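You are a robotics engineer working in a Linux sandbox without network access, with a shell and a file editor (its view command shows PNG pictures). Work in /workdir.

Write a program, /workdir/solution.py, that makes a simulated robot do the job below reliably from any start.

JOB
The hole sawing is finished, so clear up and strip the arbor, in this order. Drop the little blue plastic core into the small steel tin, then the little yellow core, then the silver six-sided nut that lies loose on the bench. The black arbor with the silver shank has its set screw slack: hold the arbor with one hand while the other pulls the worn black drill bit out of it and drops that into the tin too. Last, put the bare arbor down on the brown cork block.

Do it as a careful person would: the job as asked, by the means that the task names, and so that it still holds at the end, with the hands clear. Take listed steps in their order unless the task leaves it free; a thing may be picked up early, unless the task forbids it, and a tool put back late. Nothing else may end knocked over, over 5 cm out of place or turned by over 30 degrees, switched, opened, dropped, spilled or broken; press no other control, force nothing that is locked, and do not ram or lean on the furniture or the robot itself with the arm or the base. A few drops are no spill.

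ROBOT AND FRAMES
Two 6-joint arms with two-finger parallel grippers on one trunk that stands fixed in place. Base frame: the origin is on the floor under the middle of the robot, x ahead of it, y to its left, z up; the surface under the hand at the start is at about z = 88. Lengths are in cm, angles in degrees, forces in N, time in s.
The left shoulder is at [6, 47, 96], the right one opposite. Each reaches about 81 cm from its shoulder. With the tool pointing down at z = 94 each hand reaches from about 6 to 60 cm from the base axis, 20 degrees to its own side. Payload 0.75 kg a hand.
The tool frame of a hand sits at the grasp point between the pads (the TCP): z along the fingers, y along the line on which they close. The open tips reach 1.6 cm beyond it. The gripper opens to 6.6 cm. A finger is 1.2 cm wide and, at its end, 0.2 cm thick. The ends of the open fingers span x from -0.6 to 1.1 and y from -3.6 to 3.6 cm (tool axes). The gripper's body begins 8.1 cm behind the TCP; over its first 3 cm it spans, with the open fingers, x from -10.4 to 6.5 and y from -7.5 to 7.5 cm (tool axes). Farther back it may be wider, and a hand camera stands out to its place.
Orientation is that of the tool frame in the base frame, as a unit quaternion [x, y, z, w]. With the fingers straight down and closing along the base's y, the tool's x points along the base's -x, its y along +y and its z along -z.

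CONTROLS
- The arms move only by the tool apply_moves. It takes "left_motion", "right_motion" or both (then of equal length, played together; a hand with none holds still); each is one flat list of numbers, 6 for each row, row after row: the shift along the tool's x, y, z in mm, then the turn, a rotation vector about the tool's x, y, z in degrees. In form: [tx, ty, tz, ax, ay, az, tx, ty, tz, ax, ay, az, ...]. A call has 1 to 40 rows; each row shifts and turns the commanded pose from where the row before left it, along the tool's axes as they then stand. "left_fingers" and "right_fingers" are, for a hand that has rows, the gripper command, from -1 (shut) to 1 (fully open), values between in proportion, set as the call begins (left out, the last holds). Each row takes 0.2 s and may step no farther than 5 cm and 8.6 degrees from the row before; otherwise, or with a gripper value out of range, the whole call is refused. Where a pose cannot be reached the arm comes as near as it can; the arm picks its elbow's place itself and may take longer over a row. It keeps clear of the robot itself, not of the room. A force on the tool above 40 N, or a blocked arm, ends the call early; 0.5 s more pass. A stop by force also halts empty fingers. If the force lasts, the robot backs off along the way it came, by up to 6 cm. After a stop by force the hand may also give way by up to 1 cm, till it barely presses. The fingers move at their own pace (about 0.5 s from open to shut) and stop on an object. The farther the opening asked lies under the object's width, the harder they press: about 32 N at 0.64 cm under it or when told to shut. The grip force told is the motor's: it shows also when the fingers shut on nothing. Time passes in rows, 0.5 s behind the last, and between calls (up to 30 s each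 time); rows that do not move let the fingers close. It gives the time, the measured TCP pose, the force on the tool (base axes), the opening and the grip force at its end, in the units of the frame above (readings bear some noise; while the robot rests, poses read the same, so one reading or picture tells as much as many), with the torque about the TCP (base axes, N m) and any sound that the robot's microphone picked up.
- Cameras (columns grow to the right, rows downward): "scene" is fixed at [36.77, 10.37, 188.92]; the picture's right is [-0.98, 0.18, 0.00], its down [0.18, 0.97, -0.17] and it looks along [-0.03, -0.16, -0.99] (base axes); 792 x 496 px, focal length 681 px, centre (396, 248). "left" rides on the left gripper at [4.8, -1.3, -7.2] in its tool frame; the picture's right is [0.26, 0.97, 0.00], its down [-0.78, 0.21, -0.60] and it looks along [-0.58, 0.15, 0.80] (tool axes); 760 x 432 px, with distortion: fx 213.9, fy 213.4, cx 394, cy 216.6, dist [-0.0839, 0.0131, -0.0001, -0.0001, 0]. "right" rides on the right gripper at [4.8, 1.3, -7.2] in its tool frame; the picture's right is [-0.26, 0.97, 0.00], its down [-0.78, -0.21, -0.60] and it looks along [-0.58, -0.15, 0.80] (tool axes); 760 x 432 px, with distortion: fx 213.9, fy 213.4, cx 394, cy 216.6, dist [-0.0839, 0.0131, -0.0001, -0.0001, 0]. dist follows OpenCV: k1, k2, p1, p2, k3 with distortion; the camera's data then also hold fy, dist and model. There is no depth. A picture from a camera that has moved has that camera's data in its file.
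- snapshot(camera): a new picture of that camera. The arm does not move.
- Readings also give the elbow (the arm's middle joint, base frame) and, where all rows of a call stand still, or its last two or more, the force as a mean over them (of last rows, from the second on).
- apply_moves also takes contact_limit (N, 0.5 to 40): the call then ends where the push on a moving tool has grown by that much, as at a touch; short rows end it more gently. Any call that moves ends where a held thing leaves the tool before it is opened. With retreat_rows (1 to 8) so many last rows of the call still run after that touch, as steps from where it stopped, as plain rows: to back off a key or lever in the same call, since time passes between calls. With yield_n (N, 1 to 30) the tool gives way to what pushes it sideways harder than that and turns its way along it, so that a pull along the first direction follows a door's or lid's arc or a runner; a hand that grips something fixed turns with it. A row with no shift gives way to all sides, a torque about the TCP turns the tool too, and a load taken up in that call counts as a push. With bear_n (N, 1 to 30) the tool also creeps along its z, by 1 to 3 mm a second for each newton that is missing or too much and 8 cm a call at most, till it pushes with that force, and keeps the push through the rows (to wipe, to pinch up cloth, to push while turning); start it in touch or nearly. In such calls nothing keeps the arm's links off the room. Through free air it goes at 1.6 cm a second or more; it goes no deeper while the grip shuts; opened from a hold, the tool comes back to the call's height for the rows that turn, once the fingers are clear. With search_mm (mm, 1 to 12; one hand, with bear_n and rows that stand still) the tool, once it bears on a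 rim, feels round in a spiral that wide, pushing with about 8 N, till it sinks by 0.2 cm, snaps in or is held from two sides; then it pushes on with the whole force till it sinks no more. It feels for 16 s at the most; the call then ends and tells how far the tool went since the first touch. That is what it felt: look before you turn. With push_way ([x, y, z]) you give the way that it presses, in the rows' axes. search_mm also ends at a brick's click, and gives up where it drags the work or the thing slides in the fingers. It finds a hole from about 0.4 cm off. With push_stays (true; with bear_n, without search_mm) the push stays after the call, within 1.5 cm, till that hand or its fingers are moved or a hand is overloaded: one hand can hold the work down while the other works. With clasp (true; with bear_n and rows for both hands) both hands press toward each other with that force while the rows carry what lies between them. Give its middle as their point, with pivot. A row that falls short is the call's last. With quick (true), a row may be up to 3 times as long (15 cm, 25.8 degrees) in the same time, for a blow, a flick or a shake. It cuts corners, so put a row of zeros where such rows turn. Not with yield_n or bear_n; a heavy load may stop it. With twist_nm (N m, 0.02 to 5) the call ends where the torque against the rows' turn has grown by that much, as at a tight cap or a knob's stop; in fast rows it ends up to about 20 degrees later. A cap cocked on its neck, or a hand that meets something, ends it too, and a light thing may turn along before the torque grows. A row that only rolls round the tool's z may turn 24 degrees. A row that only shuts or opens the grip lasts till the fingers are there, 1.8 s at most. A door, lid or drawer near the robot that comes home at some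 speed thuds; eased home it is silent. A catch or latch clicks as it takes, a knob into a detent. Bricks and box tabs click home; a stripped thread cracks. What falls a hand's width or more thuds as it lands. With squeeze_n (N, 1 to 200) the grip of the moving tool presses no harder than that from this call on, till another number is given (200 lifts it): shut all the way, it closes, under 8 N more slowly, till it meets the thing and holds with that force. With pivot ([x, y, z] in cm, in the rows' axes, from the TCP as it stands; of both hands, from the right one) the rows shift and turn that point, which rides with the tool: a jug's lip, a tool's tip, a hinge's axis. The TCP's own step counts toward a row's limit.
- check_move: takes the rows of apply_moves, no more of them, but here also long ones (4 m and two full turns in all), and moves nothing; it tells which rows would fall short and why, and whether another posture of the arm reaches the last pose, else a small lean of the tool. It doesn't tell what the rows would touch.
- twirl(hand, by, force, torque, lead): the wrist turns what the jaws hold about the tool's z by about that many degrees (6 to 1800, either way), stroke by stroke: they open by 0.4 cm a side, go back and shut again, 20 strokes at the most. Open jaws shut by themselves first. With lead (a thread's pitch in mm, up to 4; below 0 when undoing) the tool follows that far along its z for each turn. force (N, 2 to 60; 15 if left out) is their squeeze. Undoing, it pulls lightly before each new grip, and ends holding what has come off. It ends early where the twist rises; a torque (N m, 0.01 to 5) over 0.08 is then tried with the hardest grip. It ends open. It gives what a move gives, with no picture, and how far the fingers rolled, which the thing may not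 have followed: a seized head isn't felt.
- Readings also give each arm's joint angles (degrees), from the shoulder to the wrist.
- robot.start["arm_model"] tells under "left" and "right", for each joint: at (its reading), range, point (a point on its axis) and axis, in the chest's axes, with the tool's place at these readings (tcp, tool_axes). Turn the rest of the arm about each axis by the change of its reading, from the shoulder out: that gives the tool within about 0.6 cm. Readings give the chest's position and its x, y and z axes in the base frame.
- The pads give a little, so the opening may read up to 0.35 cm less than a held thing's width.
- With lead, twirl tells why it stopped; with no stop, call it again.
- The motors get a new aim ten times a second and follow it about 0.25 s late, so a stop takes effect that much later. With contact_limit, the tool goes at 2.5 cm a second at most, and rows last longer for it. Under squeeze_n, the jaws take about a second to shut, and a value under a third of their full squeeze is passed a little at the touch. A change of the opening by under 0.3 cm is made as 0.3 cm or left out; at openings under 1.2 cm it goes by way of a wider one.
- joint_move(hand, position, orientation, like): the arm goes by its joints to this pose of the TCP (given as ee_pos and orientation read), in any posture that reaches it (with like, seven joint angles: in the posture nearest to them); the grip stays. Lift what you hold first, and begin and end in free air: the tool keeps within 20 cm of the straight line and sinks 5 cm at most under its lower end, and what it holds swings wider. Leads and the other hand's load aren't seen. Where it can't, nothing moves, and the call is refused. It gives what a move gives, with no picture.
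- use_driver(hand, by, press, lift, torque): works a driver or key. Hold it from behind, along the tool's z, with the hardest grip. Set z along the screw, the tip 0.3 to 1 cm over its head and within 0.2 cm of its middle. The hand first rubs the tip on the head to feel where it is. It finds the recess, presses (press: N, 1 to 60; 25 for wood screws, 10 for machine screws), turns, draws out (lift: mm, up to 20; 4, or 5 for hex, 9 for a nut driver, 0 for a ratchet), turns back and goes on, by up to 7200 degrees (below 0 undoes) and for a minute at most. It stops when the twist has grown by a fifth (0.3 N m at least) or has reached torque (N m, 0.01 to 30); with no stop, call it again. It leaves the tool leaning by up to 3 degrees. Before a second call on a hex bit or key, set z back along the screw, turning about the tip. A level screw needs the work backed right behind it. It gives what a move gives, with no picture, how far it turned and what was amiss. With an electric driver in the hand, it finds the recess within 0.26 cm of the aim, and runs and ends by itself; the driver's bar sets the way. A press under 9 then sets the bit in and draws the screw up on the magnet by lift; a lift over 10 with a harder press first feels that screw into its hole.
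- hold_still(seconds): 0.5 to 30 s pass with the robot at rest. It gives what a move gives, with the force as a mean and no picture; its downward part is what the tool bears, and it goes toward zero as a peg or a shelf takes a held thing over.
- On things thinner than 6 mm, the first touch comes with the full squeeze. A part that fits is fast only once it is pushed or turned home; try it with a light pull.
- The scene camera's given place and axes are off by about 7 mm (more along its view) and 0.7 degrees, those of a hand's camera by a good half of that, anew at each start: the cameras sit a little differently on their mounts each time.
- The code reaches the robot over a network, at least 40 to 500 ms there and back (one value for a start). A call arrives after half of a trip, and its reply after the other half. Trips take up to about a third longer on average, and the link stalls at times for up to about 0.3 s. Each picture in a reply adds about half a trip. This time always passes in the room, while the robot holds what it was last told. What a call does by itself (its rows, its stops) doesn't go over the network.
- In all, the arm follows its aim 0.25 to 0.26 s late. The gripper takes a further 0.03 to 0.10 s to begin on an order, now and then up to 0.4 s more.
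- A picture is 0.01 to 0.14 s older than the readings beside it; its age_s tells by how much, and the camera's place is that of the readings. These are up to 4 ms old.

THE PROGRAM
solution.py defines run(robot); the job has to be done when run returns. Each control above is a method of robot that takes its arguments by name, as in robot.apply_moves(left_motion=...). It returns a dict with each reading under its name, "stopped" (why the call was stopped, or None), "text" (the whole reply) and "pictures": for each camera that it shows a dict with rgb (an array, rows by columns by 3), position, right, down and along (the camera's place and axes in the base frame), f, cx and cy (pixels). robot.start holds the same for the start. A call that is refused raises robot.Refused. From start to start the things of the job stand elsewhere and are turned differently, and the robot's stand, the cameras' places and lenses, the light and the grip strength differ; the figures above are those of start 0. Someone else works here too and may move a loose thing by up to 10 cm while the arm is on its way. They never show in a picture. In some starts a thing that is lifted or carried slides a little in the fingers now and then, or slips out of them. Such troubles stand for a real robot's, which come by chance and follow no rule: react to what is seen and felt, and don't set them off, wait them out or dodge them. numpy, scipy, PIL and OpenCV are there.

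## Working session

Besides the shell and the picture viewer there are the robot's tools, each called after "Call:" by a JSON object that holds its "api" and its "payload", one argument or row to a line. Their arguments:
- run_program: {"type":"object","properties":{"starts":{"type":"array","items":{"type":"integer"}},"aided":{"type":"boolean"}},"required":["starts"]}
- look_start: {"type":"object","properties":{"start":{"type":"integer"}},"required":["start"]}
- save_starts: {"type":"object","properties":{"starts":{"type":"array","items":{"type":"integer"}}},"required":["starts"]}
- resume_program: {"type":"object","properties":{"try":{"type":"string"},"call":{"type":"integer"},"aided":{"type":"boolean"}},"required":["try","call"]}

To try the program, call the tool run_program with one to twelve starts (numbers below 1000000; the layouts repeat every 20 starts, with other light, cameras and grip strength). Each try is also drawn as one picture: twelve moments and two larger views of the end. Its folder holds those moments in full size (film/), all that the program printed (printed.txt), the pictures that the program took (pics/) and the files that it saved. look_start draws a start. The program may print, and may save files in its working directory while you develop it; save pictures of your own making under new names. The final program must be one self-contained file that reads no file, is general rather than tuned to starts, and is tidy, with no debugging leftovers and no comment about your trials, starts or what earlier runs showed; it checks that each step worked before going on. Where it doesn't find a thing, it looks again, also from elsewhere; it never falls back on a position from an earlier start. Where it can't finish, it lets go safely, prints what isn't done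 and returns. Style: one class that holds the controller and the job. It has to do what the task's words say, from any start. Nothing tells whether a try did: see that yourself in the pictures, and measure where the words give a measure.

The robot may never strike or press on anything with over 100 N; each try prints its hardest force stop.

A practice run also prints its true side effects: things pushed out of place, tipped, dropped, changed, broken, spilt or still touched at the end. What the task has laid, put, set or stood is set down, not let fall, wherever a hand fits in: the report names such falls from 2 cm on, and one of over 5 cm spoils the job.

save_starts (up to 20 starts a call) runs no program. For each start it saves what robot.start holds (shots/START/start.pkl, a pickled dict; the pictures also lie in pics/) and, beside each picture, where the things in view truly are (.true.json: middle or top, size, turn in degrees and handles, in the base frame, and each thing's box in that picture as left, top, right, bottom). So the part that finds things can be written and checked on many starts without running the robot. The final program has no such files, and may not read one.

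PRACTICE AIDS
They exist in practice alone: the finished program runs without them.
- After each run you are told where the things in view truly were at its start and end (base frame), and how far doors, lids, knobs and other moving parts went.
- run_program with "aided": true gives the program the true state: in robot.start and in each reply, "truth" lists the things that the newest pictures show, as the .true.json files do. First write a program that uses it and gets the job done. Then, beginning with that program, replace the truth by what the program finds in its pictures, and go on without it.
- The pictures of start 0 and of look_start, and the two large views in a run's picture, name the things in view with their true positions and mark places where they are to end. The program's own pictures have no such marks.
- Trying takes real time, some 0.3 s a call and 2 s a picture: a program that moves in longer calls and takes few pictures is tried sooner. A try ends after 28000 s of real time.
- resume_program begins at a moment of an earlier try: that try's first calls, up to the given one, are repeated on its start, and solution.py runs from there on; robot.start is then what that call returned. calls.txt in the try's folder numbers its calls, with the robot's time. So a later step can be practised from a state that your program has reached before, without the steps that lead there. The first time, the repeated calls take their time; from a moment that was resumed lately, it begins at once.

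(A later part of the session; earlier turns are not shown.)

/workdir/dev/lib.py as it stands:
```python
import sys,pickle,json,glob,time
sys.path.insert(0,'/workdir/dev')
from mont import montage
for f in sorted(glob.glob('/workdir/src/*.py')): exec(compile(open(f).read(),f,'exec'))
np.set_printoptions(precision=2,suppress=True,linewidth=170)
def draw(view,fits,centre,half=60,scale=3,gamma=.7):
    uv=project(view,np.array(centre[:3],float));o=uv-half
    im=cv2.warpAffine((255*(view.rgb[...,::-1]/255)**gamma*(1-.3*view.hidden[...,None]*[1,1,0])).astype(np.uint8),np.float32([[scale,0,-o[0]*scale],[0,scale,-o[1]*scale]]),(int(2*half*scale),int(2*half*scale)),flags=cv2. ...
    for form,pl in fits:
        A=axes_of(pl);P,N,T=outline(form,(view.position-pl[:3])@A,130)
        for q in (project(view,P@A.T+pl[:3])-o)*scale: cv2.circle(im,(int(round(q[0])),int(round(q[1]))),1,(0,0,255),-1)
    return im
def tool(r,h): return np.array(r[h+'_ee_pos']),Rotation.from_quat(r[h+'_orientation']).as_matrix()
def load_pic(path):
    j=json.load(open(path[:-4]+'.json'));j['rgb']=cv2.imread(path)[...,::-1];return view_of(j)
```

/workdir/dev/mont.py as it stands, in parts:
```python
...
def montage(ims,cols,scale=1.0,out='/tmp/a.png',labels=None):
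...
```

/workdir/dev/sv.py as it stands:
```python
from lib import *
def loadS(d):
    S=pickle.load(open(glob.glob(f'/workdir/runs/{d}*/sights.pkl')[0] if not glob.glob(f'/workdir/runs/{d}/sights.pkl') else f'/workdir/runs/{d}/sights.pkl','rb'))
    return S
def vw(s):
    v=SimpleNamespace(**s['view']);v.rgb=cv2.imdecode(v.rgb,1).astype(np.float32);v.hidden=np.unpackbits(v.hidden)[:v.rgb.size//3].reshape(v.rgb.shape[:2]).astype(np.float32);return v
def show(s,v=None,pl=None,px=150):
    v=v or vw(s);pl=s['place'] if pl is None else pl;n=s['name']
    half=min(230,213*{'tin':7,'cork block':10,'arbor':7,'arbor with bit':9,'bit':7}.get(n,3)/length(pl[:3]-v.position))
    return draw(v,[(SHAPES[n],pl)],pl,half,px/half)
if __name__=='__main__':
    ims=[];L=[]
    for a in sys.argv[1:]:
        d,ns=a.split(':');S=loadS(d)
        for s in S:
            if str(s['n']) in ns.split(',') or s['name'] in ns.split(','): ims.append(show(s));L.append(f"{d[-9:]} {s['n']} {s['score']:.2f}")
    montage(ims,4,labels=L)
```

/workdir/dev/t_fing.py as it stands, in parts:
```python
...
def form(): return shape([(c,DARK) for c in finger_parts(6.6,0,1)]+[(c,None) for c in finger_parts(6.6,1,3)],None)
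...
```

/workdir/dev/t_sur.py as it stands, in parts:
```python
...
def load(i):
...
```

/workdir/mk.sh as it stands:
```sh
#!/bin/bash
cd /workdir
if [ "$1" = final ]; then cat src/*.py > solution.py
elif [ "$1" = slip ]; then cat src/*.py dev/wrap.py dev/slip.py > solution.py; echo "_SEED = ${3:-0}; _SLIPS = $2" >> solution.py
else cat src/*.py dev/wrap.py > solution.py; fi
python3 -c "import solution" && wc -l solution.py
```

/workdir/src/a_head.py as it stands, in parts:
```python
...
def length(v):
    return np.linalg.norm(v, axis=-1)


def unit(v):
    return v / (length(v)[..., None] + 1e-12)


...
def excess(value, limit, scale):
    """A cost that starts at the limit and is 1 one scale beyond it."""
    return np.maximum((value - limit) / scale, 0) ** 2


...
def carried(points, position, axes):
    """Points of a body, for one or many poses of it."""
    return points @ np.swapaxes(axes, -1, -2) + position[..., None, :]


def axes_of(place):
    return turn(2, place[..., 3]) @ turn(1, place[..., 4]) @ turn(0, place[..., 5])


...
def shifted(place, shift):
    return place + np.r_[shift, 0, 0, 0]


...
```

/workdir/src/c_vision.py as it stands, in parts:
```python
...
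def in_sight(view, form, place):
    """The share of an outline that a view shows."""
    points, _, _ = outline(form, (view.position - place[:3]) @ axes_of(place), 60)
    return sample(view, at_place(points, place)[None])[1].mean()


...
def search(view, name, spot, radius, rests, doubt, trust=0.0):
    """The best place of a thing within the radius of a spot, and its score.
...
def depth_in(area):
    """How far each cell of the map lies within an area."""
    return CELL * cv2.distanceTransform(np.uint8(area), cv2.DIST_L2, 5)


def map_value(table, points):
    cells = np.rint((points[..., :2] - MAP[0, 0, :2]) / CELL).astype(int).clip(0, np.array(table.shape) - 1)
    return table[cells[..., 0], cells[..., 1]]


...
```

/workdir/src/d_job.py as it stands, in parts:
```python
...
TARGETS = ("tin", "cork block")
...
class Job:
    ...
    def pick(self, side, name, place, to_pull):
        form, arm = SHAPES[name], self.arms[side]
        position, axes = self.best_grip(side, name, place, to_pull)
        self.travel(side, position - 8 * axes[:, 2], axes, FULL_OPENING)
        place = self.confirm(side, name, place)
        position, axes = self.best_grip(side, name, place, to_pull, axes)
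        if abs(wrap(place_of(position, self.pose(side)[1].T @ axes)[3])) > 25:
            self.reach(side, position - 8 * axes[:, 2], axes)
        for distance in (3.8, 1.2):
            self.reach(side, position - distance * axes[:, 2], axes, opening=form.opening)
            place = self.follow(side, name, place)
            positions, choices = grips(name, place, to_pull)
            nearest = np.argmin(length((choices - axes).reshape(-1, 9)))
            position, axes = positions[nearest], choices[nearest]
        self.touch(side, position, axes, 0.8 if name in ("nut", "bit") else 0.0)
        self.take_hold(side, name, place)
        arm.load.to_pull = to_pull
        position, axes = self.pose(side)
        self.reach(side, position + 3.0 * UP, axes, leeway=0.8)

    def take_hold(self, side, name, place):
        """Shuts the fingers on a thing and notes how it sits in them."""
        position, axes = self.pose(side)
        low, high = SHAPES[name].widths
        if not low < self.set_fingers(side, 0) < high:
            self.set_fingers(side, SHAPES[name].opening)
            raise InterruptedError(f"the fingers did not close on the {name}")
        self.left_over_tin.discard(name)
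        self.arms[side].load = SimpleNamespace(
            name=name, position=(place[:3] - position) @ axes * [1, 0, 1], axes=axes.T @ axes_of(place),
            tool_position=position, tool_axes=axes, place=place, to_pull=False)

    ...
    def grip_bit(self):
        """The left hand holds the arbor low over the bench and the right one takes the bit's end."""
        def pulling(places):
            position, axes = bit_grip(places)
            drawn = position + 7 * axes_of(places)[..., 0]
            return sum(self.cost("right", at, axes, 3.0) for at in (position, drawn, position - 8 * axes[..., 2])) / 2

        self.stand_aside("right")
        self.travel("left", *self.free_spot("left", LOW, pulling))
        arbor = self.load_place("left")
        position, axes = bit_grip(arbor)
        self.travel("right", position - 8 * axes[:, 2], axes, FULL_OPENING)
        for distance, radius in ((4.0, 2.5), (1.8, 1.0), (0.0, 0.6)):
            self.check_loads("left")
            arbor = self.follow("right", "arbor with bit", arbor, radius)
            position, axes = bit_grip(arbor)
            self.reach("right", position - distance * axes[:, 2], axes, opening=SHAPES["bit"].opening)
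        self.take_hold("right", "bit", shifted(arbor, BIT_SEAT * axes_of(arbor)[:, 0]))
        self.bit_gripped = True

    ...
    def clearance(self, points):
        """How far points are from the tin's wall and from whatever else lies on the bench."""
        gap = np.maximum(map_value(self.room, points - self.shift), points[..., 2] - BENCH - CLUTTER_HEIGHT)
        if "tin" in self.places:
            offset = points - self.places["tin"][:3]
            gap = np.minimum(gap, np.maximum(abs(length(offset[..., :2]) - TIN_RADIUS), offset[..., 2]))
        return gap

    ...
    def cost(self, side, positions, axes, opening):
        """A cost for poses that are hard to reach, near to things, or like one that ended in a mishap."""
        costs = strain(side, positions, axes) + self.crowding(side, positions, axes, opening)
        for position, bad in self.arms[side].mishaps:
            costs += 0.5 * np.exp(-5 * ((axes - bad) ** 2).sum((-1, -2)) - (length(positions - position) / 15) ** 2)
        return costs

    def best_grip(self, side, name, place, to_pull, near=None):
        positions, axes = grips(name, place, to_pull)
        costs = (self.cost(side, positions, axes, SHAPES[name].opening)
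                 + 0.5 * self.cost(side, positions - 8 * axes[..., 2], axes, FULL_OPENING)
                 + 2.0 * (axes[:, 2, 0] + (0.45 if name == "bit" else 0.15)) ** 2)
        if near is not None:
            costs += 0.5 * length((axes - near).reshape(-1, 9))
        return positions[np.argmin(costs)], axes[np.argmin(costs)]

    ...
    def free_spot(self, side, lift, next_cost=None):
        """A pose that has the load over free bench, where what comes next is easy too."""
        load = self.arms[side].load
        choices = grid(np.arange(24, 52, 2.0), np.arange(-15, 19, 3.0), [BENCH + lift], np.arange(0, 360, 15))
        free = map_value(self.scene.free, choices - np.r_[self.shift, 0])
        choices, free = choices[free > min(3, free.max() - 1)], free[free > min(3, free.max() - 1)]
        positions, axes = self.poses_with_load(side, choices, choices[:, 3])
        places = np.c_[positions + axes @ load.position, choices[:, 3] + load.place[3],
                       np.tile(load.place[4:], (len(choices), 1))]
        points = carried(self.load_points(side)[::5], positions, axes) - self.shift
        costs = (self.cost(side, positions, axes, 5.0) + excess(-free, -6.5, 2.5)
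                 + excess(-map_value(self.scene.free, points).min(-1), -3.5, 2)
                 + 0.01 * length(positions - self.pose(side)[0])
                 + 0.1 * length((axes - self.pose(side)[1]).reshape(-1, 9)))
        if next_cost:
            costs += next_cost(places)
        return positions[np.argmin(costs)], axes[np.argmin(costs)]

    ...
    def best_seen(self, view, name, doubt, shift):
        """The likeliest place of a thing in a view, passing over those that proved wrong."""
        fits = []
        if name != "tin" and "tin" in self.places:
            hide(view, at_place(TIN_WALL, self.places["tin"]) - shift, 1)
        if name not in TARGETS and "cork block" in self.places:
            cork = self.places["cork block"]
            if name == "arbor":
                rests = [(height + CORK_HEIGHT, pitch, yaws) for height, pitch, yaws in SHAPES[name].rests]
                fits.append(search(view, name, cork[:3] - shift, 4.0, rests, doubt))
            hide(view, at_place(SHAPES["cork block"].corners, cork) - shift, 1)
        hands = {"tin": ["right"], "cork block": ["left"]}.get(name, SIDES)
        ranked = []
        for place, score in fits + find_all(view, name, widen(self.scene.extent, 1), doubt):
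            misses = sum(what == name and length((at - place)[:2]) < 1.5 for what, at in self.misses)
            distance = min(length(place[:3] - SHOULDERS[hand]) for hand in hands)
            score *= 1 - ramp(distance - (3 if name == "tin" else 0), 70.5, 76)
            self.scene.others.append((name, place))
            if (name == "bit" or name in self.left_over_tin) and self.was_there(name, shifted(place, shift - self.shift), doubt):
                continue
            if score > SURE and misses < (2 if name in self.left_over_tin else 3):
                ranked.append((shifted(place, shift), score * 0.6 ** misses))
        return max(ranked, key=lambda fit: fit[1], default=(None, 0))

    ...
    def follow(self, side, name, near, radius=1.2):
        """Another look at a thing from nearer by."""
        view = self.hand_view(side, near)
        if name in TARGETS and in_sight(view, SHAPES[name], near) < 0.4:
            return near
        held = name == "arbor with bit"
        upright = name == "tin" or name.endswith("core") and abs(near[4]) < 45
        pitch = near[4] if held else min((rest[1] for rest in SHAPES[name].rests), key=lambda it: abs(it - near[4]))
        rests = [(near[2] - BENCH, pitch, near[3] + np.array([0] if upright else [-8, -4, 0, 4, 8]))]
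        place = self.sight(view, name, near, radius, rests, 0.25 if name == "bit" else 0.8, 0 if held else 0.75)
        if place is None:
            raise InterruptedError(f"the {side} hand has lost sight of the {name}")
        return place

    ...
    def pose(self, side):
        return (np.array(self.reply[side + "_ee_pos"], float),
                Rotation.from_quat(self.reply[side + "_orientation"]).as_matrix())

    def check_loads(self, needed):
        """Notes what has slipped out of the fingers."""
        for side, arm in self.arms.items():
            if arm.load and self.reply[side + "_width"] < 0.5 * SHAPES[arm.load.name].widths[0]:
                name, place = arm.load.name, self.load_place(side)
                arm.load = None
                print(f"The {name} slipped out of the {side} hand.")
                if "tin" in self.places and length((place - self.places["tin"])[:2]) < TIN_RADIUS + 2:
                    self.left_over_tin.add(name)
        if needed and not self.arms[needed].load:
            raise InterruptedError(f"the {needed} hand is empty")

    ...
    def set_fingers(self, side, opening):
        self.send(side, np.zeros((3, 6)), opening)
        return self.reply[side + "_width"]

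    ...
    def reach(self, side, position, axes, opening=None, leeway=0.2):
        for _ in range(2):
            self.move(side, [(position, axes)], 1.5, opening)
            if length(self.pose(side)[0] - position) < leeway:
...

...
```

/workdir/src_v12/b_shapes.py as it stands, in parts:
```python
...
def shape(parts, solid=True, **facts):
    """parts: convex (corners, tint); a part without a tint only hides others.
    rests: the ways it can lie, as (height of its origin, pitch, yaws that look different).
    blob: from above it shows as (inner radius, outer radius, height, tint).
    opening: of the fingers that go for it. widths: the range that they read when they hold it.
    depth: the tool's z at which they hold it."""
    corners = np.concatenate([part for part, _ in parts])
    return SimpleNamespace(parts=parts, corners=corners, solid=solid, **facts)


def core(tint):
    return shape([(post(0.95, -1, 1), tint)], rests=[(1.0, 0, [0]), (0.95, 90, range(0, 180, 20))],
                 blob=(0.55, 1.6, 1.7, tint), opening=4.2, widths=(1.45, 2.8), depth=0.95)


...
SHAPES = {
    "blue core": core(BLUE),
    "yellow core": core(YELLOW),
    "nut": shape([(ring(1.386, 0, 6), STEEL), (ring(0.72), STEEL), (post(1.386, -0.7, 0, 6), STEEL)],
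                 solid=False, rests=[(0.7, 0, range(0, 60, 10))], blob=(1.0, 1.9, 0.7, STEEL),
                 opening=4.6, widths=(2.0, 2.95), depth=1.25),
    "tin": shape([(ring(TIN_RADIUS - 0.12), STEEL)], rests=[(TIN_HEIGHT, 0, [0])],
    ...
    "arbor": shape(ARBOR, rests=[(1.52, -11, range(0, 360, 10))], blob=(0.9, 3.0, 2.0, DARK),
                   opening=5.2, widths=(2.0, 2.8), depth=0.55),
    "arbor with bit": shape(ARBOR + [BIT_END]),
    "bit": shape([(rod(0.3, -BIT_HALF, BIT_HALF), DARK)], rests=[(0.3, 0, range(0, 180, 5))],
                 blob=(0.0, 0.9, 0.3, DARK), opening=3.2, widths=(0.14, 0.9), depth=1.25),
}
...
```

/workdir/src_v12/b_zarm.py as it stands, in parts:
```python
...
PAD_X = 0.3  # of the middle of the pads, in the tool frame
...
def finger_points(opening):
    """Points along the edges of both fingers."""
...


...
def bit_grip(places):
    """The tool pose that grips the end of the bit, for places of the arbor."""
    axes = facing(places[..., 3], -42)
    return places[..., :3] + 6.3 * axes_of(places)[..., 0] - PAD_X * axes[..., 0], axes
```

Call:
{"api": "resume_program", "payload": {
  "try": "015_start52",
  "call": 123
}}

```text
start 52: the program ran to its end; ended at 249 s after 2 calls; force stops 0; side effects: arbor is still touched; pilot bit is still touched; picture: runs/016_start52/film.png
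truly, at the start (base frame, cm): plastic core offcut middle [29.6, -21.6, 89.0], turned 53.0 degrees; small tin middle [49.9, -26.0, 91.0], turned 68.0 degrees; plastic core offcut middle [26.1, -1.7, 89.0], turned 16.0 degrees; arbor nut middle [37.2, -12.3, 88.3], turned -24.0 degrees; drill arbor middle [45.0, -4.0, 89.4], turned 0.0 degrees; worn pilot drill bit middle [45.0, -8.3, 90.2], turned 0.0 degrees; sanding block middle [40.7, 26.4, 89.5], turned -44.0 degrees; nut middle [48.0, -26.3, 88.8], turned 88.0 degrees; arbor set screw middle [45.0, -4.5, 90.9], turned to 540.0 degrees (shut 0.0, open 540.0); nut middle [50.6, -24.3, 88.8], turned 68.0 degrees; nut middle [51.1, -27.5, 88.8], turned 108.0 degrees; steel washer middle [55.0, 5.0, 88.1], turned -90.0 degrees; steel washer middle [56.2, 1.3, 88.1], turned -90.0 degrees; steel washer middle [55.0, -2.4, 88.1], turned -90.0 degrees; yellow carriage wheel middle [60.0, -29.0, 89.5], turned 0.0 degrees; ball bearing middle [55.0, 24.0, 88.5], turned -90.0 degrees
truly, at the end (base frame, cm): plastic core offcut middle [50.5, -25.8, 89.3], turned -84.0 degrees; small tin middle [49.9, -26.0, 91.0], turned 68.0 degrees; plastic core offcut middle [49.0, -27.9, 89.3], turned 138.0 degrees; arbor nut middle [48.4, -23.8, 89.6], turned -144.0 degrees; drill arbor middle [40.8, -2.6, 95.3], turned 0.0 degrees; worn pilot drill bit middle [40.6, -6.9, 96.0], turned 0.0 degrees; sanding block middle [40.7, 26.4, 89.5], turned -44.0 degrees; arbor set screw middle [40.7, -3.2, 96.8], turned to 540.0 degrees (shut 0.0, open 540.0); steel washer middle [55.0, -2.4, 88.1], turned -90.0 degrees; steel washer middle [56.2, 1.3, 88.1], turned -90.0 degrees; steel washer middle [55.0, 5.0, 88.1], turned -90.0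 degrees; nut middle [50.7, -24.0, 88.8], turned 68.0 degrees; nut middle [48.0, -26.2, 88.8], turned 88.0 degrees; nut middle [51.2, -27.7, 88.8], turned 107.0 degrees; yellow carriage wheel middle [60.0, -29.0, 89.5], turned 0.0 degrees; grey rag middle [57.2, -42.5, 88.1], its own corners [[48.3, -37.0, 88.1], [52.2, -51.3, 88.3], [66.2, -48.1, 88.3], [62.8, -33.7, 88.1]], 100% lying open
truly, parts that move: arbor set screw turns from 0 (shut) to 540 (open) degrees: 540 at the start, 540 to 540 on the way, 540 at the end; fixings drawer slides from 0 (shut) to 340 (open) mm: 0 at the start, 0 to 0 on the way, 0 at the end; bit drawer slides from 0 (shut) to 340 (open) mm: 0 at the start, 0 to 0 on the way, 0 at the end; loose bearing's inner race turns from 0 (shut) to 360 (open) degrees: -0 at the start, -0 to -0 on the way, -0 at the end; drill vice handle turns from 0 (shut) to 1800 (open) degrees: 0 at the start, 0 to 0 on the way, 0 at the end
0.12 33.0
```

```bash
cd /workdir && export OMP_NUM_THREADS=1; cat > dev/t_elev2.py <<'E'
from sv import *
import re
ims=[];L=[]
for d in sorted(glob.glob('/workdir/runs/01[0-5]*')):
    S=pickle.load(open(d+'/sights.pkl','rb'));txt=open(d+'/dev.txt').read()
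    for s in S:
        if s['name']=='tin' and s['radius']<2 and .8<length((s['place']-s['spot'])[:2])<2.5:
            e=s['view']['position']-s['spot'][:3];el=np.degrees(np.arctan2(e[2],length(e[:2])))
            m=re.search(rf" {s['n']} sight tin.* d (.*)",txt)
            print(d[-11:],s['n'],'el %.0f'%el,'sc %.2f'%s['score'],'vis %.2f'%in_sight(vw(s),SHAPES['tin'],s['spot']),m[1] if m else '')
            ims.append(show(s,px=110));L.append(f"{d[-2:]} {s['n']} el{el:.0f}")
montage(ims,5,labels=L)
E
python3 dev/t_elev2.py
```

```text
010_start10 105 el 41 sc 0.80 vis 0.42 [ 0.6 -0.6  0.1] err [ 0.2 -1.1 -0.7]
/010_start5 140 el 40 sc 0.83 vis 0.45 [0.5 0.9 0.3] err [-0.1  0.8 -0.5]
/010_start7 109 el 39 sc 0.81 vis 0.48 [ 0.5 -1.  -0.4] err [ 1.  -1.   0.2]
011_start12 118 el 19 sc 0.71 vis 0.88 [-0.6 -1.   0. ] err [ 0.3 -1.1  0.6]
011_start19 149 el 38 sc 0.80 vis 0.48 [-1.5 -0.9  0.4] err [-0.5  0.9  0.1]
011_start19 152 el 17 sc 0.92 vis 0.87 [-0.8 -0.  -0.1] err [-1.3  0.9  0.1]
012_start21 117 el 17 sc 0.93 vis 0.87 [-0.3 -0.8 -0.1] err [ 0.3 -0.8  0.3]
012_start22 150 el 20 sc 0.95 vis 0.87 [-1.2  0.1  0.1] err [-0.4 -0.7 -0.8]
013_start40 161 el 43 sc 0.77 vis 0.47 [-1.1  0.1  0.4] err [-0.2  1.3  0.4]
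013_start42 224 el 40 sc 0.83 vis 0.60 [-0.9 -0.3  0. ] err [-0.3  1.5  0.5]
014_start45 155 el 40 sc 0.88 vis 0.58 [0.5 0.8 0.2] err [-0.3  0.6 -0.7]
014_start46 23 el 58 sc 0.86 vis 0.85 [ 0.4 -0.9  0.8] err [ 0.3 -0.5  0.6]
014_start48 139 el 85 sc 0.07 vis 0.00 [ 0.8 -1.3  0.1] err [ 0.7 -1.  -0.2]
015_start51 52 el 33 sc 0.91 vis 0.78 [-0.1  0.8  0. ] err [-0.3  0.8 -0.9]
015_start51 63 el 7 sc 0.82 vis 0.62 [ 1.4  1.8 -0.3] err [ 1.9  1.5 -0.2]
```

View /tmp/a.png

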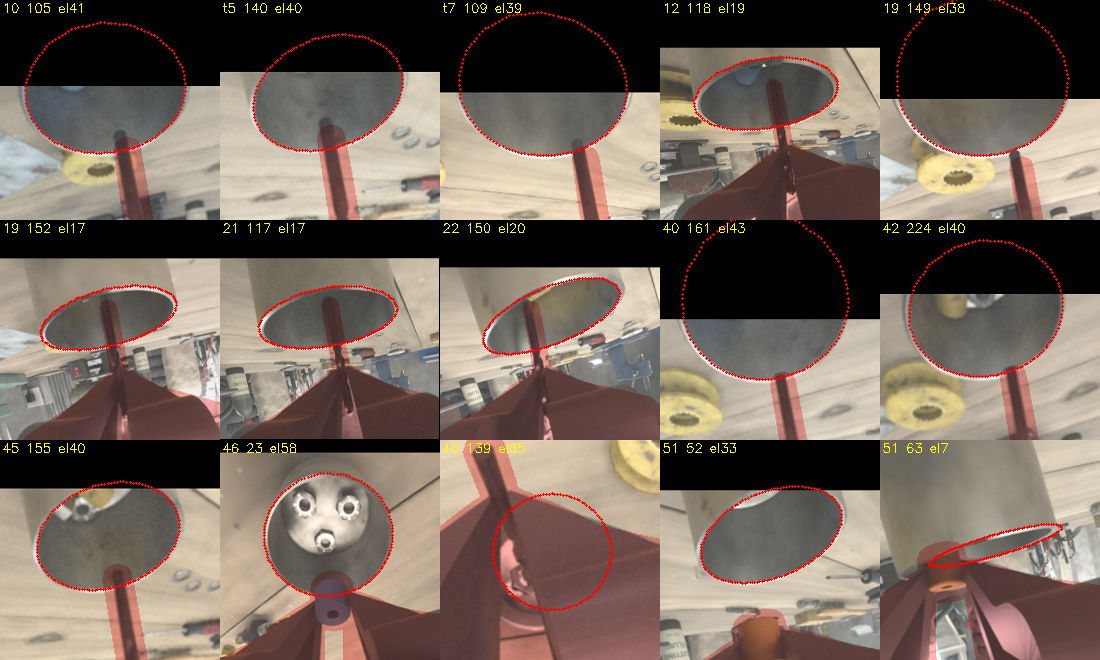

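```bash
cd /workdir && python3 - <<'E'
p='src/b_shapes.py';s=open(p).read()
s=s.replace("opening: of the fingers that go for it. widths: the range that they read when they hold it.","openings: of the fingers that go for it, with room and without.\n    widths: the range that they read when they hold it.")
s=s.replace("opening=4.2, widths=(1.45, 2.8)","openings=(4.2, 3.6), widths=(1.45, 2.8)")
s=s.replace("opening=4.6, widths=(2.0, 2.95)","openings=(4.6, 4.0), widths=(2.0, 2.95)")
s=s.replace("opening=5.2, widths=(2.0, 2.8)","openings=(5.2, 3.3), widths=(2.0, 3.15)")
s=s.replace("opening=3.2, widths=(0.14, 0.9)","openings=(3.2, 2.0), widths=(0.08, 0.9)")
open(p,'w').write(s)
p='src/b_zarm.py';s=open(p).read()
s=s.replace("return places[..., :3] + 6.3 * axes_of(places)[..., 0] - PAD_X * axes[..., 0], axes","return places[..., :3] + 6.3 * axes_of(places)[..., 0] - axes @ [PAD_X, 0, 0.25], axes")
open(p,'w').write(s)
p='src/d_job.py';s=open(p).read()
s=s.replace('''        for distance in (3.8, 1.2):
            self.reach(side, position - distance * axes[:, 2], axes, opening=form.opening)
''','''        wide, narrow = form.openings
        cramped = self.clearance(carried(finger_points(wide), position, axes)).min() < 0
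        for distance, opening in ((3.8, wide), (1.2, narrow if cramped else wide)):
            self.reach(side, position - distance * axes[:, 2], axes, opening=opening)
''')
s=s.replace("self.set_fingers(side, SHAPES[name].opening)","self.set_fingers(side, SHAPES[name].openings[1])")
s=s.replace('opening=SHAPES["bit"].opening)','opening=SHAPES["bit"].openings[0])')
s=s.replace("self.cost(side, positions, axes, SHAPES[name].opening)","self.cost(side, positions, axes, SHAPES[name].openings[0])")
s=s.replace('''        if name in TARGETS and in_sight(view, SHAPES[name], near) < 0.4:
            return near
''','''        grazing = unit(view.position - near[:3])[2] < 0.26
        if name in TARGETS and (grazing or in_sight(view, SHAPES[name], near) < 0.4):
            return near
''')
s=s.replace('''                fits.append(search(view, name, cork[:3] - shift, 4.0, rests, doubt))
''','''                place, score = search(view, name, cork[:3] - shift, 4.0, rests, doubt)
                if all(abs((place[:3] + shift - cork[:3]) @ axes_of(cork))[:2] < [5.5, 3.1]):
                    fits.append((place, score))
''')
s=s.replace('''                 + 0.01 * length(positions - self.pose(side)[0])
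''','''                 + excess(-map_value(depth_in(self.scene.extent), places - np.r_[self.shift, 0, 0, 0]), -13, 8)
                 + 0.01 * length(positions - self.pose(side)[0])
''')
s=s.replace("places - np.r_[self.shift, 0, 0, 0]","shifted(places, -self.shift)")
s=s.replace("self.reply[side + \"_width\"] < 0.5 * SHAPES[arm.load.name].widths[0]","self.reply[side + \"_width\"] < 0.6 * SHAPES[arm.load.name].widths[0]")
open(p,'w').write(s)
E
grep -n "\.opening\b" src/*.py; grep -h "w 0\.0[0-9]* \|w -0" runs/01[345]*/moves.txt | awk '{print $(NF)}' | sort | uniq -c
./mk.sh slip "{}; _MODES=[{'arbor@draw':1},{'bit@draw':1},{'arbor@after':1,'bit':1}]" 1
```

```text
     41 0.0
1356 solution.py
```

Call:
{"api": "run_program", "payload": {
  "starts": [52,55,58,42,50],
  "aided": true
}}

```text
start 52: the program ran to its end; ended at 406 s after 206 calls; force stops 1, the hardest at 46 N; side effects: none; picture: runs/017_start52/film.png
truly, at the start (base frame, cm): plastic core offcut middle [29.6, -21.6, 89.0], turned 53.0 degrees; small tin middle [49.9, -26.0, 91.0], turned 68.0 degrees; plastic core offcut middle [26.1, -1.7, 89.0], turned 16.0 degrees; arbor nut middle [37.2, -12.3, 88.3], turned -24.0 degrees; drill arbor middle [45.0, -4.0, 89.4], turned 0.0 degrees; worn pilot drill bit middle [45.0, -8.3, 90.2], turned 0.0 degrees; sanding block middle [40.7, 26.4, 89.5], turned -44.0 degrees; nut middle [48.0, -26.3, 88.8], turned 88.0 degrees; arbor set screw middle [45.0, -4.5, 90.9], turned to 540.0 degrees (shut 0.0, open 540.0); nut middle [50.6, -24.3, 88.8], turned 68.0 degrees; nut middle [51.1, -27.5, 88.8], turned 108.0 degrees; steel washer middle [55.0, 5.0, 88.1], turned -90.0 degrees; steel washer middle [56.2, 1.3, 88.1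], turned -90.0 degrees; steel washer middle [55.0, -2.4, 88.1], turned -90.0 degrees; yellow carriage wheel middle [60.0, -29.0, 89.5], turned 0.0 degrees; loose bearing's inner race middle [55.0, 24.0, 88.5], turned to -0.0 degrees (shut 0.0, open 360.0)
truly, at the end (base frame, cm): plastic core offcut middle [50.9, -25.9, 89.3], turned -78.0 degrees; small tin middle [49.9, -26.0, 91.0], turned 68.0 degrees; plastic core offcut middle [49.2, -28.1, 89.4], turned 162.0 degrees; arbor nut middle [48.3, -24.9, 89.2], turned -18.0 degrees; drill arbor middle [40.8, 27.6, 92.3], turned 148.0 degrees; worn pilot drill bit middle [50.5, -25.8, 91.5], turned 5.0 degrees; sanding block middle [40.7, 26.4, 89.5], turned -44.0 degrees; arbor set screw middle [40.8, 26.0, 92.4], turned to 539.7 degrees (shut 0.0, open 540.0); nut middle [48.0, -26.2, 88.8], turned 88.0 degrees; nut middle [50.7, -24.0, 88.8], turned 67.0 degrees; nut middle [51.3, -27.7, 88.8], turned 105.0 degrees; fixings drawer middle [43.8, -26.0, 74.9], slid to 0.0 (shut 0.0, open 34.0)
truly, parts that move: arbor set screw turns from 0 (shut) to 540 (open) degrees: 540 at the start, 539.7 to 540 on the way, 539.7 at the end; loose bearing's inner race turns from 0 (shut) to 360 (open) degrees: -0 at the start, -0 to -0 on the way, -0 at the end; fixings drawer slides from 0 (shut) to 340 (open) mm: 0 at the start, 0 to 0 on the way, 0 at the end; bit drawer slides from 0 (shut) to 340 (open) mm: 0 at the start, 0 to 0 on the way, 0 at the end; drill vice handle turns from 0 (shut) to 1800 (open) degrees: 0 at the start, 0 to 0 on the way, 0 at the end; fitted bearing's inner race turns from 0 (shut) to 360 (open) degrees: -0 at the start, -0 to -0 on the way, -0 at the end
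The arbor slipped out of the left hand.
Trying again: the left hand is empty
The bit slipped out of the right hand.
Trying again: the right hand is empty
Trying again: stopped in row 1 (right hand): the force on the tool passed its limit at 46 N (the readings are from after the stop); the commanded pose is now the measured one

start 55: the program ran to its end; ended at 485 s after 224 calls; force stops 0; side effects: none; picture: runs/017_start55/film.png
truly, at the start (base frame, cm): plastic core offcut middle [36.0, 2.4, 89.0], turned -6.0 degrees; small tin middle [61.4, -16.2, 91.0], turned -72.0 degrees; plastic core offcut middle [50.2, -2.4, 89.0], turned -156.0 degrees; arbor nut middle [46.1, -1.9, 88.3], turned 5.0 degrees; drill arbor middle [55.0, -4.0, 89.4], turned 0.0 degrees; worn pilot drill bit middle [55.0, -8.3, 90.2], turned 0.0 degrees; sanding block middle [54.9, 11.1, 89.5], turned -164.0 degrees; nut middle [59.5, -15.8, 88.8], turned -32.0 degrees; nut middle [62.0, -18.0, 88.8], turned -72.0 degrees; nut middle [62.7, -14.8, 88.8], turned -52.0 degrees; steel washer middle [65.0, 5.0, 88.1], turned -90.0 degrees
truly, at the end (base frame, cm): plastic core offcut middle [62.0, -16.4, 89.3], turned -98.0 degrees; small tin middle [61.4, -16.2, 91.0], turned -72.0 degrees; plastic core offcut middle [59.8, -17.7, 89.3], turned -47.0 degrees; arbor nut middle [60.7, -14.2, 89.4], turned -15.0 degrees; drill arbor middle [52.7, 12.7, 92.3], turned -94.0 degrees; worn pilot drill bit middle [61.5, -16.1, 91.5], turned -78.0 degrees; sanding block middle [54.4, 12.3, 89.5], turned -164.0 degrees; arbor set screw middle [52.1, 13.4, 93.6], turned to 540.0 degrees (shut 0.0, open 540.0)
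truly, parts that move: fixings drawer slides from 0 (shut) to 340 (open) mm: 0 at the start, 0 to 0 on the way, 0 at the end; loose bearing's inner race turns from 0 (shut) to 360 (open) degrees: -0 at the start, -0 to -0 on the way, -0 at the end; bit drawer slides from 0 (shut) to 340 (open) mm: 0 at the start, 0 to 0 on the way, 0 at the end; arbor set screw turns from 0 (shut) to 540 (open) degrees: 540 at the start, 540 to 540 on the way, 540 at the end
The arbor slipped out of the left hand.
Trying again: the left hand is empty
The bit slipped out of the right hand.
Trying again: the right hand is empty
Trying again: the left hand has lost sight of the arbor

start 58: the program ran to its end; ended at 460 s after 261 calls; force stops 0; side effects: none; picture: runs/017_start58/film.png
truly, at the start (base frame, cm): plastic core offcut middle [29.5, -18.0, 89.0], turned -14.0 degrees; small tin middle [51.8, -25.9, 91.0], turned 159.0 degrees; plastic core offcut middle [33.8, -11.2, 89.0], turned -153.0 degrees; arbor nut middle [31.5, 4.9, 88.3], turned -147.0 degrees; drill arbor middle [45.0, -14.0, 89.4], turned 0.0 degrees; worn pilot drill bit middle [45.0, -18.3, 90.2], turned 0.0 degrees; sanding block middle [32.3, 17.3, 89.5], turned 25.0 degrees; press ram middle [60.0, 50.0, 109.9], slid to -0.0 (shut 0.0, open 6.0); arbor set screw middle [45.0, -14.5, 90.9], turned to 540.0 degrees (shut 0.0, open 540.0); press lever middle [67.6, 44.7, 119.3], turned to -0.0 degrees (shut 0.0, open 125.0); nut middle [52.1, -27.8, 88.8], turned 179.0 degrees; nut middle [53.3, -24.7, 88.8], turned -161.0 degrees; white carriage wheel middle [57.0, 24.0, 89.5], turned -90.0 degrees; steel washer middle [55.0, -12.4, 88.1], turned -90.0 degrees; steel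 washer middle [56.2, -8.7, 88.1], turned -90.0 degrees; steel washer middle [55.0, -5.0, 88.1], turned -90.0 degrees
truly, at the end (base frame, cm): plastic core offcut middle [52.2, -24.0, 89.3], turned -13.0 degrees; small tin middle [51.8, -25.9, 91.0], turned 159.0 degrees; plastic core offcut middle [53.7, -26.6, 89.8], turned -77.0 degrees; arbor nut middle [49.7, -27.5, 89.6], turned 129.0 degrees; drill arbor middle [32.4, 17.7, 92.3], turned 120.0 degrees; worn pilot drill bit middle [51.9, -25.9, 91.5], turned -121.0 degrees; sanding block middle [32.3, 17.6, 89.5], turned 21.0 degrees; arbor set screw middle [33.3, 17.4, 93.6], turned to 540.0 degrees (shut 0.0, open 540.0); nut middle [52.1, -27.8, 88.8], turned 179.0 degrees; nut middle [53.9, -24.7, 88.8], turned -164.0 degrees
truly, parts that move: press ram slides from 0 (shut) to 60 (open) mm: -0 at the start, -0 to -0 on the way, -0 at the end; arbor set screw turns from 0 (shut) to 540 (open) degrees: 540 at the start, 540 to 540 on the way, 540 at the end; press lever turns from 0 (shut) to 125 (open) degrees: -0 at the start, -0 to -0 on the way, -0 at the end; fixings drawer slides from 0 (shut) to 340 (open) mm: 0 at the start, 0 to 0 on the way, 0 at the end; bit drawer slides from 0 (shut) to 340 (open) mm: 0 at the start, 0 to 0 on the way, 0 at the end; loose bearing's inner race turns from 0 (shut) to 360 (open) degrees: -0 at the start, -0 to -0 on the way, -0 at the end; fitted bearing's inner race turns from 0 (shut) to 360 (open) degrees: -0 at the start, -0 to -0 on the way, -0 at the end
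The arbor slipped out of the left hand.
Trying again: the left hand is empty
The bit slipped out of the right hand.
Trying again: the right hand is empty
Trying again: the left hand does not see the arbor where it was
Trying again: the left hand does not see the arbor where it was
Trying again: the left hand does not see the arbor where it was

start 42: the program ran to its end; ended at 1193 s after 527 calls; force stops 0; side effects: arbor on the floor; picture: runs/017_start42/film.png
truly, at the start (base frame, cm): plastic core offcut middle [43.2, -17.6, 89.0], turned -140.0 degrees; small tin middle [56.6, -23.5, 91.0], turned 108.0 degrees; plastic core offcut middle [39.0, -7.7, 89.0], turned 116.0 degrees; arbor nut middle [48.3, 0.7, 88.3], turned -150.0 degrees; drill arbor middle [50.0, -9.0, 89.4], turned 0.0 degrees; worn pilot drill bit middle [50.0, -13.3, 90.2], turned 0.0 degrees; sanding block middle [44.9, 15.5, 89.5], turned 177.0 degrees; arbor set screw middle [50.0, -9.5, 90.9], turned to 540.0 degrees (shut 0.0, open 540.0); nut middle [55.3, -24.9, 88.8], turned 128.0 degrees; nut middle [56.0, -21.7, 88.8], turned 108.0 degrees; nut middle [58.5, -23.9, 88.8], turned 148.0 degrees; steel washer middle [60.0, -7.4, 88.1], turned -90.0 degrees; steel washer middle [60.0, 0.0, 88.1], turned -90.0 degrees; steel washer middle [61.2, -3.7, 88.1], turned -90.0 degrees; loose bearing's inner race middle [60.0, 19.0, 88.5], turned to -0.0 degrees (shut 0.0, open 360.0); ball bearing middle [60.0, 19.0, 88.5], turned -90.0 degrees
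truly, at the end (base frame, cm): plastic core offcut middle [55.9, -25.8, 90.2], turned 174.0 degrees; small tin middle [56.6, -23.5, 91.0], turned 108.0 degrees; plastic core offcut middle [57.7, -21.8, 89.6], turned 31.0 degrees; arbor nut middle [57.0, -23.7, 89.6], turned 122.0 degrees; worn pilot drill bit middle [56.9, -23.0, 91.5], turned -33.0 degrees; sanding block middle [44.9, 15.5, 89.5], turned 177.0 degrees
truly, parts that move: arbor set screw turns from 0 (shut) to 540 (open) degrees: 540 at the start, 540 to 540 on the way, 540 at the end; loose bearing's inner race turns from 0 (shut) to 360 (open) degrees: -0 at the start, -0 to -0 on the way, -0 at the end; fixings drawer slides from 0 (shut) to 340 (open) mm: 0 at the start, 0 to 0 on the way, 0 at the end; bit drawer slides from 0 (shut) to 340 (open) mm: 0 at the start, 0 to 0 on the way, 0 at the end; drill vice handle turns from 0 (shut) to 1800 (open) degrees: 0 at the start, 0 to 0 on the way, 0 at the end; press ram slides from 0 (shut) to 60 (open) mm: -0 at the start, -0 to -0 on the way, -0 at the end; fitted bearing's inner race turns from 0 (shut) to 360 (open) degrees: -0 at the start, -0 to -0 on the way, -0 at the end; drill vice jaw slides from 0 (shut) to 20 (open) mm: 0 at the start, 0 to 0 on the way, 0 at the end
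The arbor slipped out of the left hand.
Trying again: the left hand is empty
The bit slipped out of the right hand.
Trying again: the right hand is empty
Trying again: the fingers did not close on the bit
Trying again: the arbor seems out of reach
Trying again: the arbor seems out of reach
Trying again: the arbor seems out of reach
Trying again: the arbor seems out of reach
Trying again: the arbor seems out of reach
Trying again: the right hand does not see the arbor where it was
Trying again: the right hand does not see the arbor where it was
Trying again: the right hand does not see the arbor where it was
Trying again: the arbor seems out of reach
Trying again: the right hand does not see the arbor where it was
Trying again: the right hand does not see the arbor where it was
Trying again: the right hand does not see the arbor where it was
Trying again: the arbor seems out of reach
Trying again: the right hand does not see the arbor where it was
Giving up: too many tries. Not done: the arbor is not on the cork block.

start 50: the program ran to its end; ended at 306 s after 189 calls; force stops 0; side effects: none; picture: runs/017_start50/film.png
truly, at the start (base frame, cm): plastic core offcut middle [42.2, -15.6, 89.0], turned 134.0 degrees; small tin middle [53.9, -20.2, 91.0], turned 129.0 degrees; plastic core offcut middle [35.2, -11.4, 89.0], turned -109.0 degrees; arbor nut middle [30.4, 4.6, 88.3], turned 56.0 degrees; drill arbor middle [50.0, 1.0, 89.4], turned 0.0 degrees; worn pilot drill bit middle [50.0, -3.3, 90.2], turned 0.0 degrees; sanding block middle [36.6, 24.0, 89.5], turned -135.0 degrees; arbor set screw middle [50.0, 0.5, 90.9], turned to 540.0 degrees (shut 0.0, open 540.0); nut middle [52.7, -18.7, 88.8], turned 129.0 degrees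; nut middle [53.2, -22.0, 88.8], turned 149.0 degrees; nut middle [55.8, -19.9, 88.8], turned 169.0 degrees; steel washer middle [60.0, 10.0, 88.1], turned -90.0 degrees; steel washer middle [60.0, 2.6, 88.1], turned -90.0 degrees; steel washer middle [61.2, 6.3, 88.1], turned -90.0 degrees; yellow carriage wheel middle [65.0, -24.0, 89.5], turned 0.0 degrees; fixings drawer middle [48.8, -21.0, 74.9], slid to 0.0 (shut 0.0, open 34.0)
truly, at the end (base frame, cm): plastic core offcut middle [55.1, -20.1, 89.3], turned 26.0 degrees; small tin middle [54.8, -20.1, 91.0], turned 128.0 degrees; plastic core offcut middle [52.7, -20.6, 89.3], turned 137.0 degrees; arbor nut middle [54.0, -22.0, 90.1], turned -31.0 degrees; drill arbor middle [37.3, 23.6, 92.3], turned -50.0 degrees; worn pilot drill bit middle [54.9, -20.1, 91.5], turned 36.0 degrees; sanding block middle [36.6, 24.0, 89.5], turned -135.0 degrees; arbor set screw middle [37.3, 22.6, 93.6], turned to 540.0 degrees (shut 0.0, open 540.0)
truly, parts that move: arbor set screw turns from 0 (shut) to 540 (open) degrees: 540 at the start, 540 to 540 on the way, 540 at the end; fixings drawer slides from 0 (shut) to 340 (open) mm: 0 at the start, 0 to 0 on the way, 0 at the end; drill vice handle turns from 0 (shut) to 1800 (open) degrees: 0 at the start, 0 to 0 on the way, 0 at the end; bit drawer slides from 0 (shut) to 340 (open) mm: 0 at the start, 0 to 0 on the way, 0 at the end; loose bearing's inner race turns from 0 (shut) to 360 (open) degrees: -0 at the start, -0 to -0 on the way, -0 at the end
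The arbor slipped out of the left hand.
Trying again: the left hand is empty
The bit slipped out of the right hand.
Trying again: the right hand is empty
```

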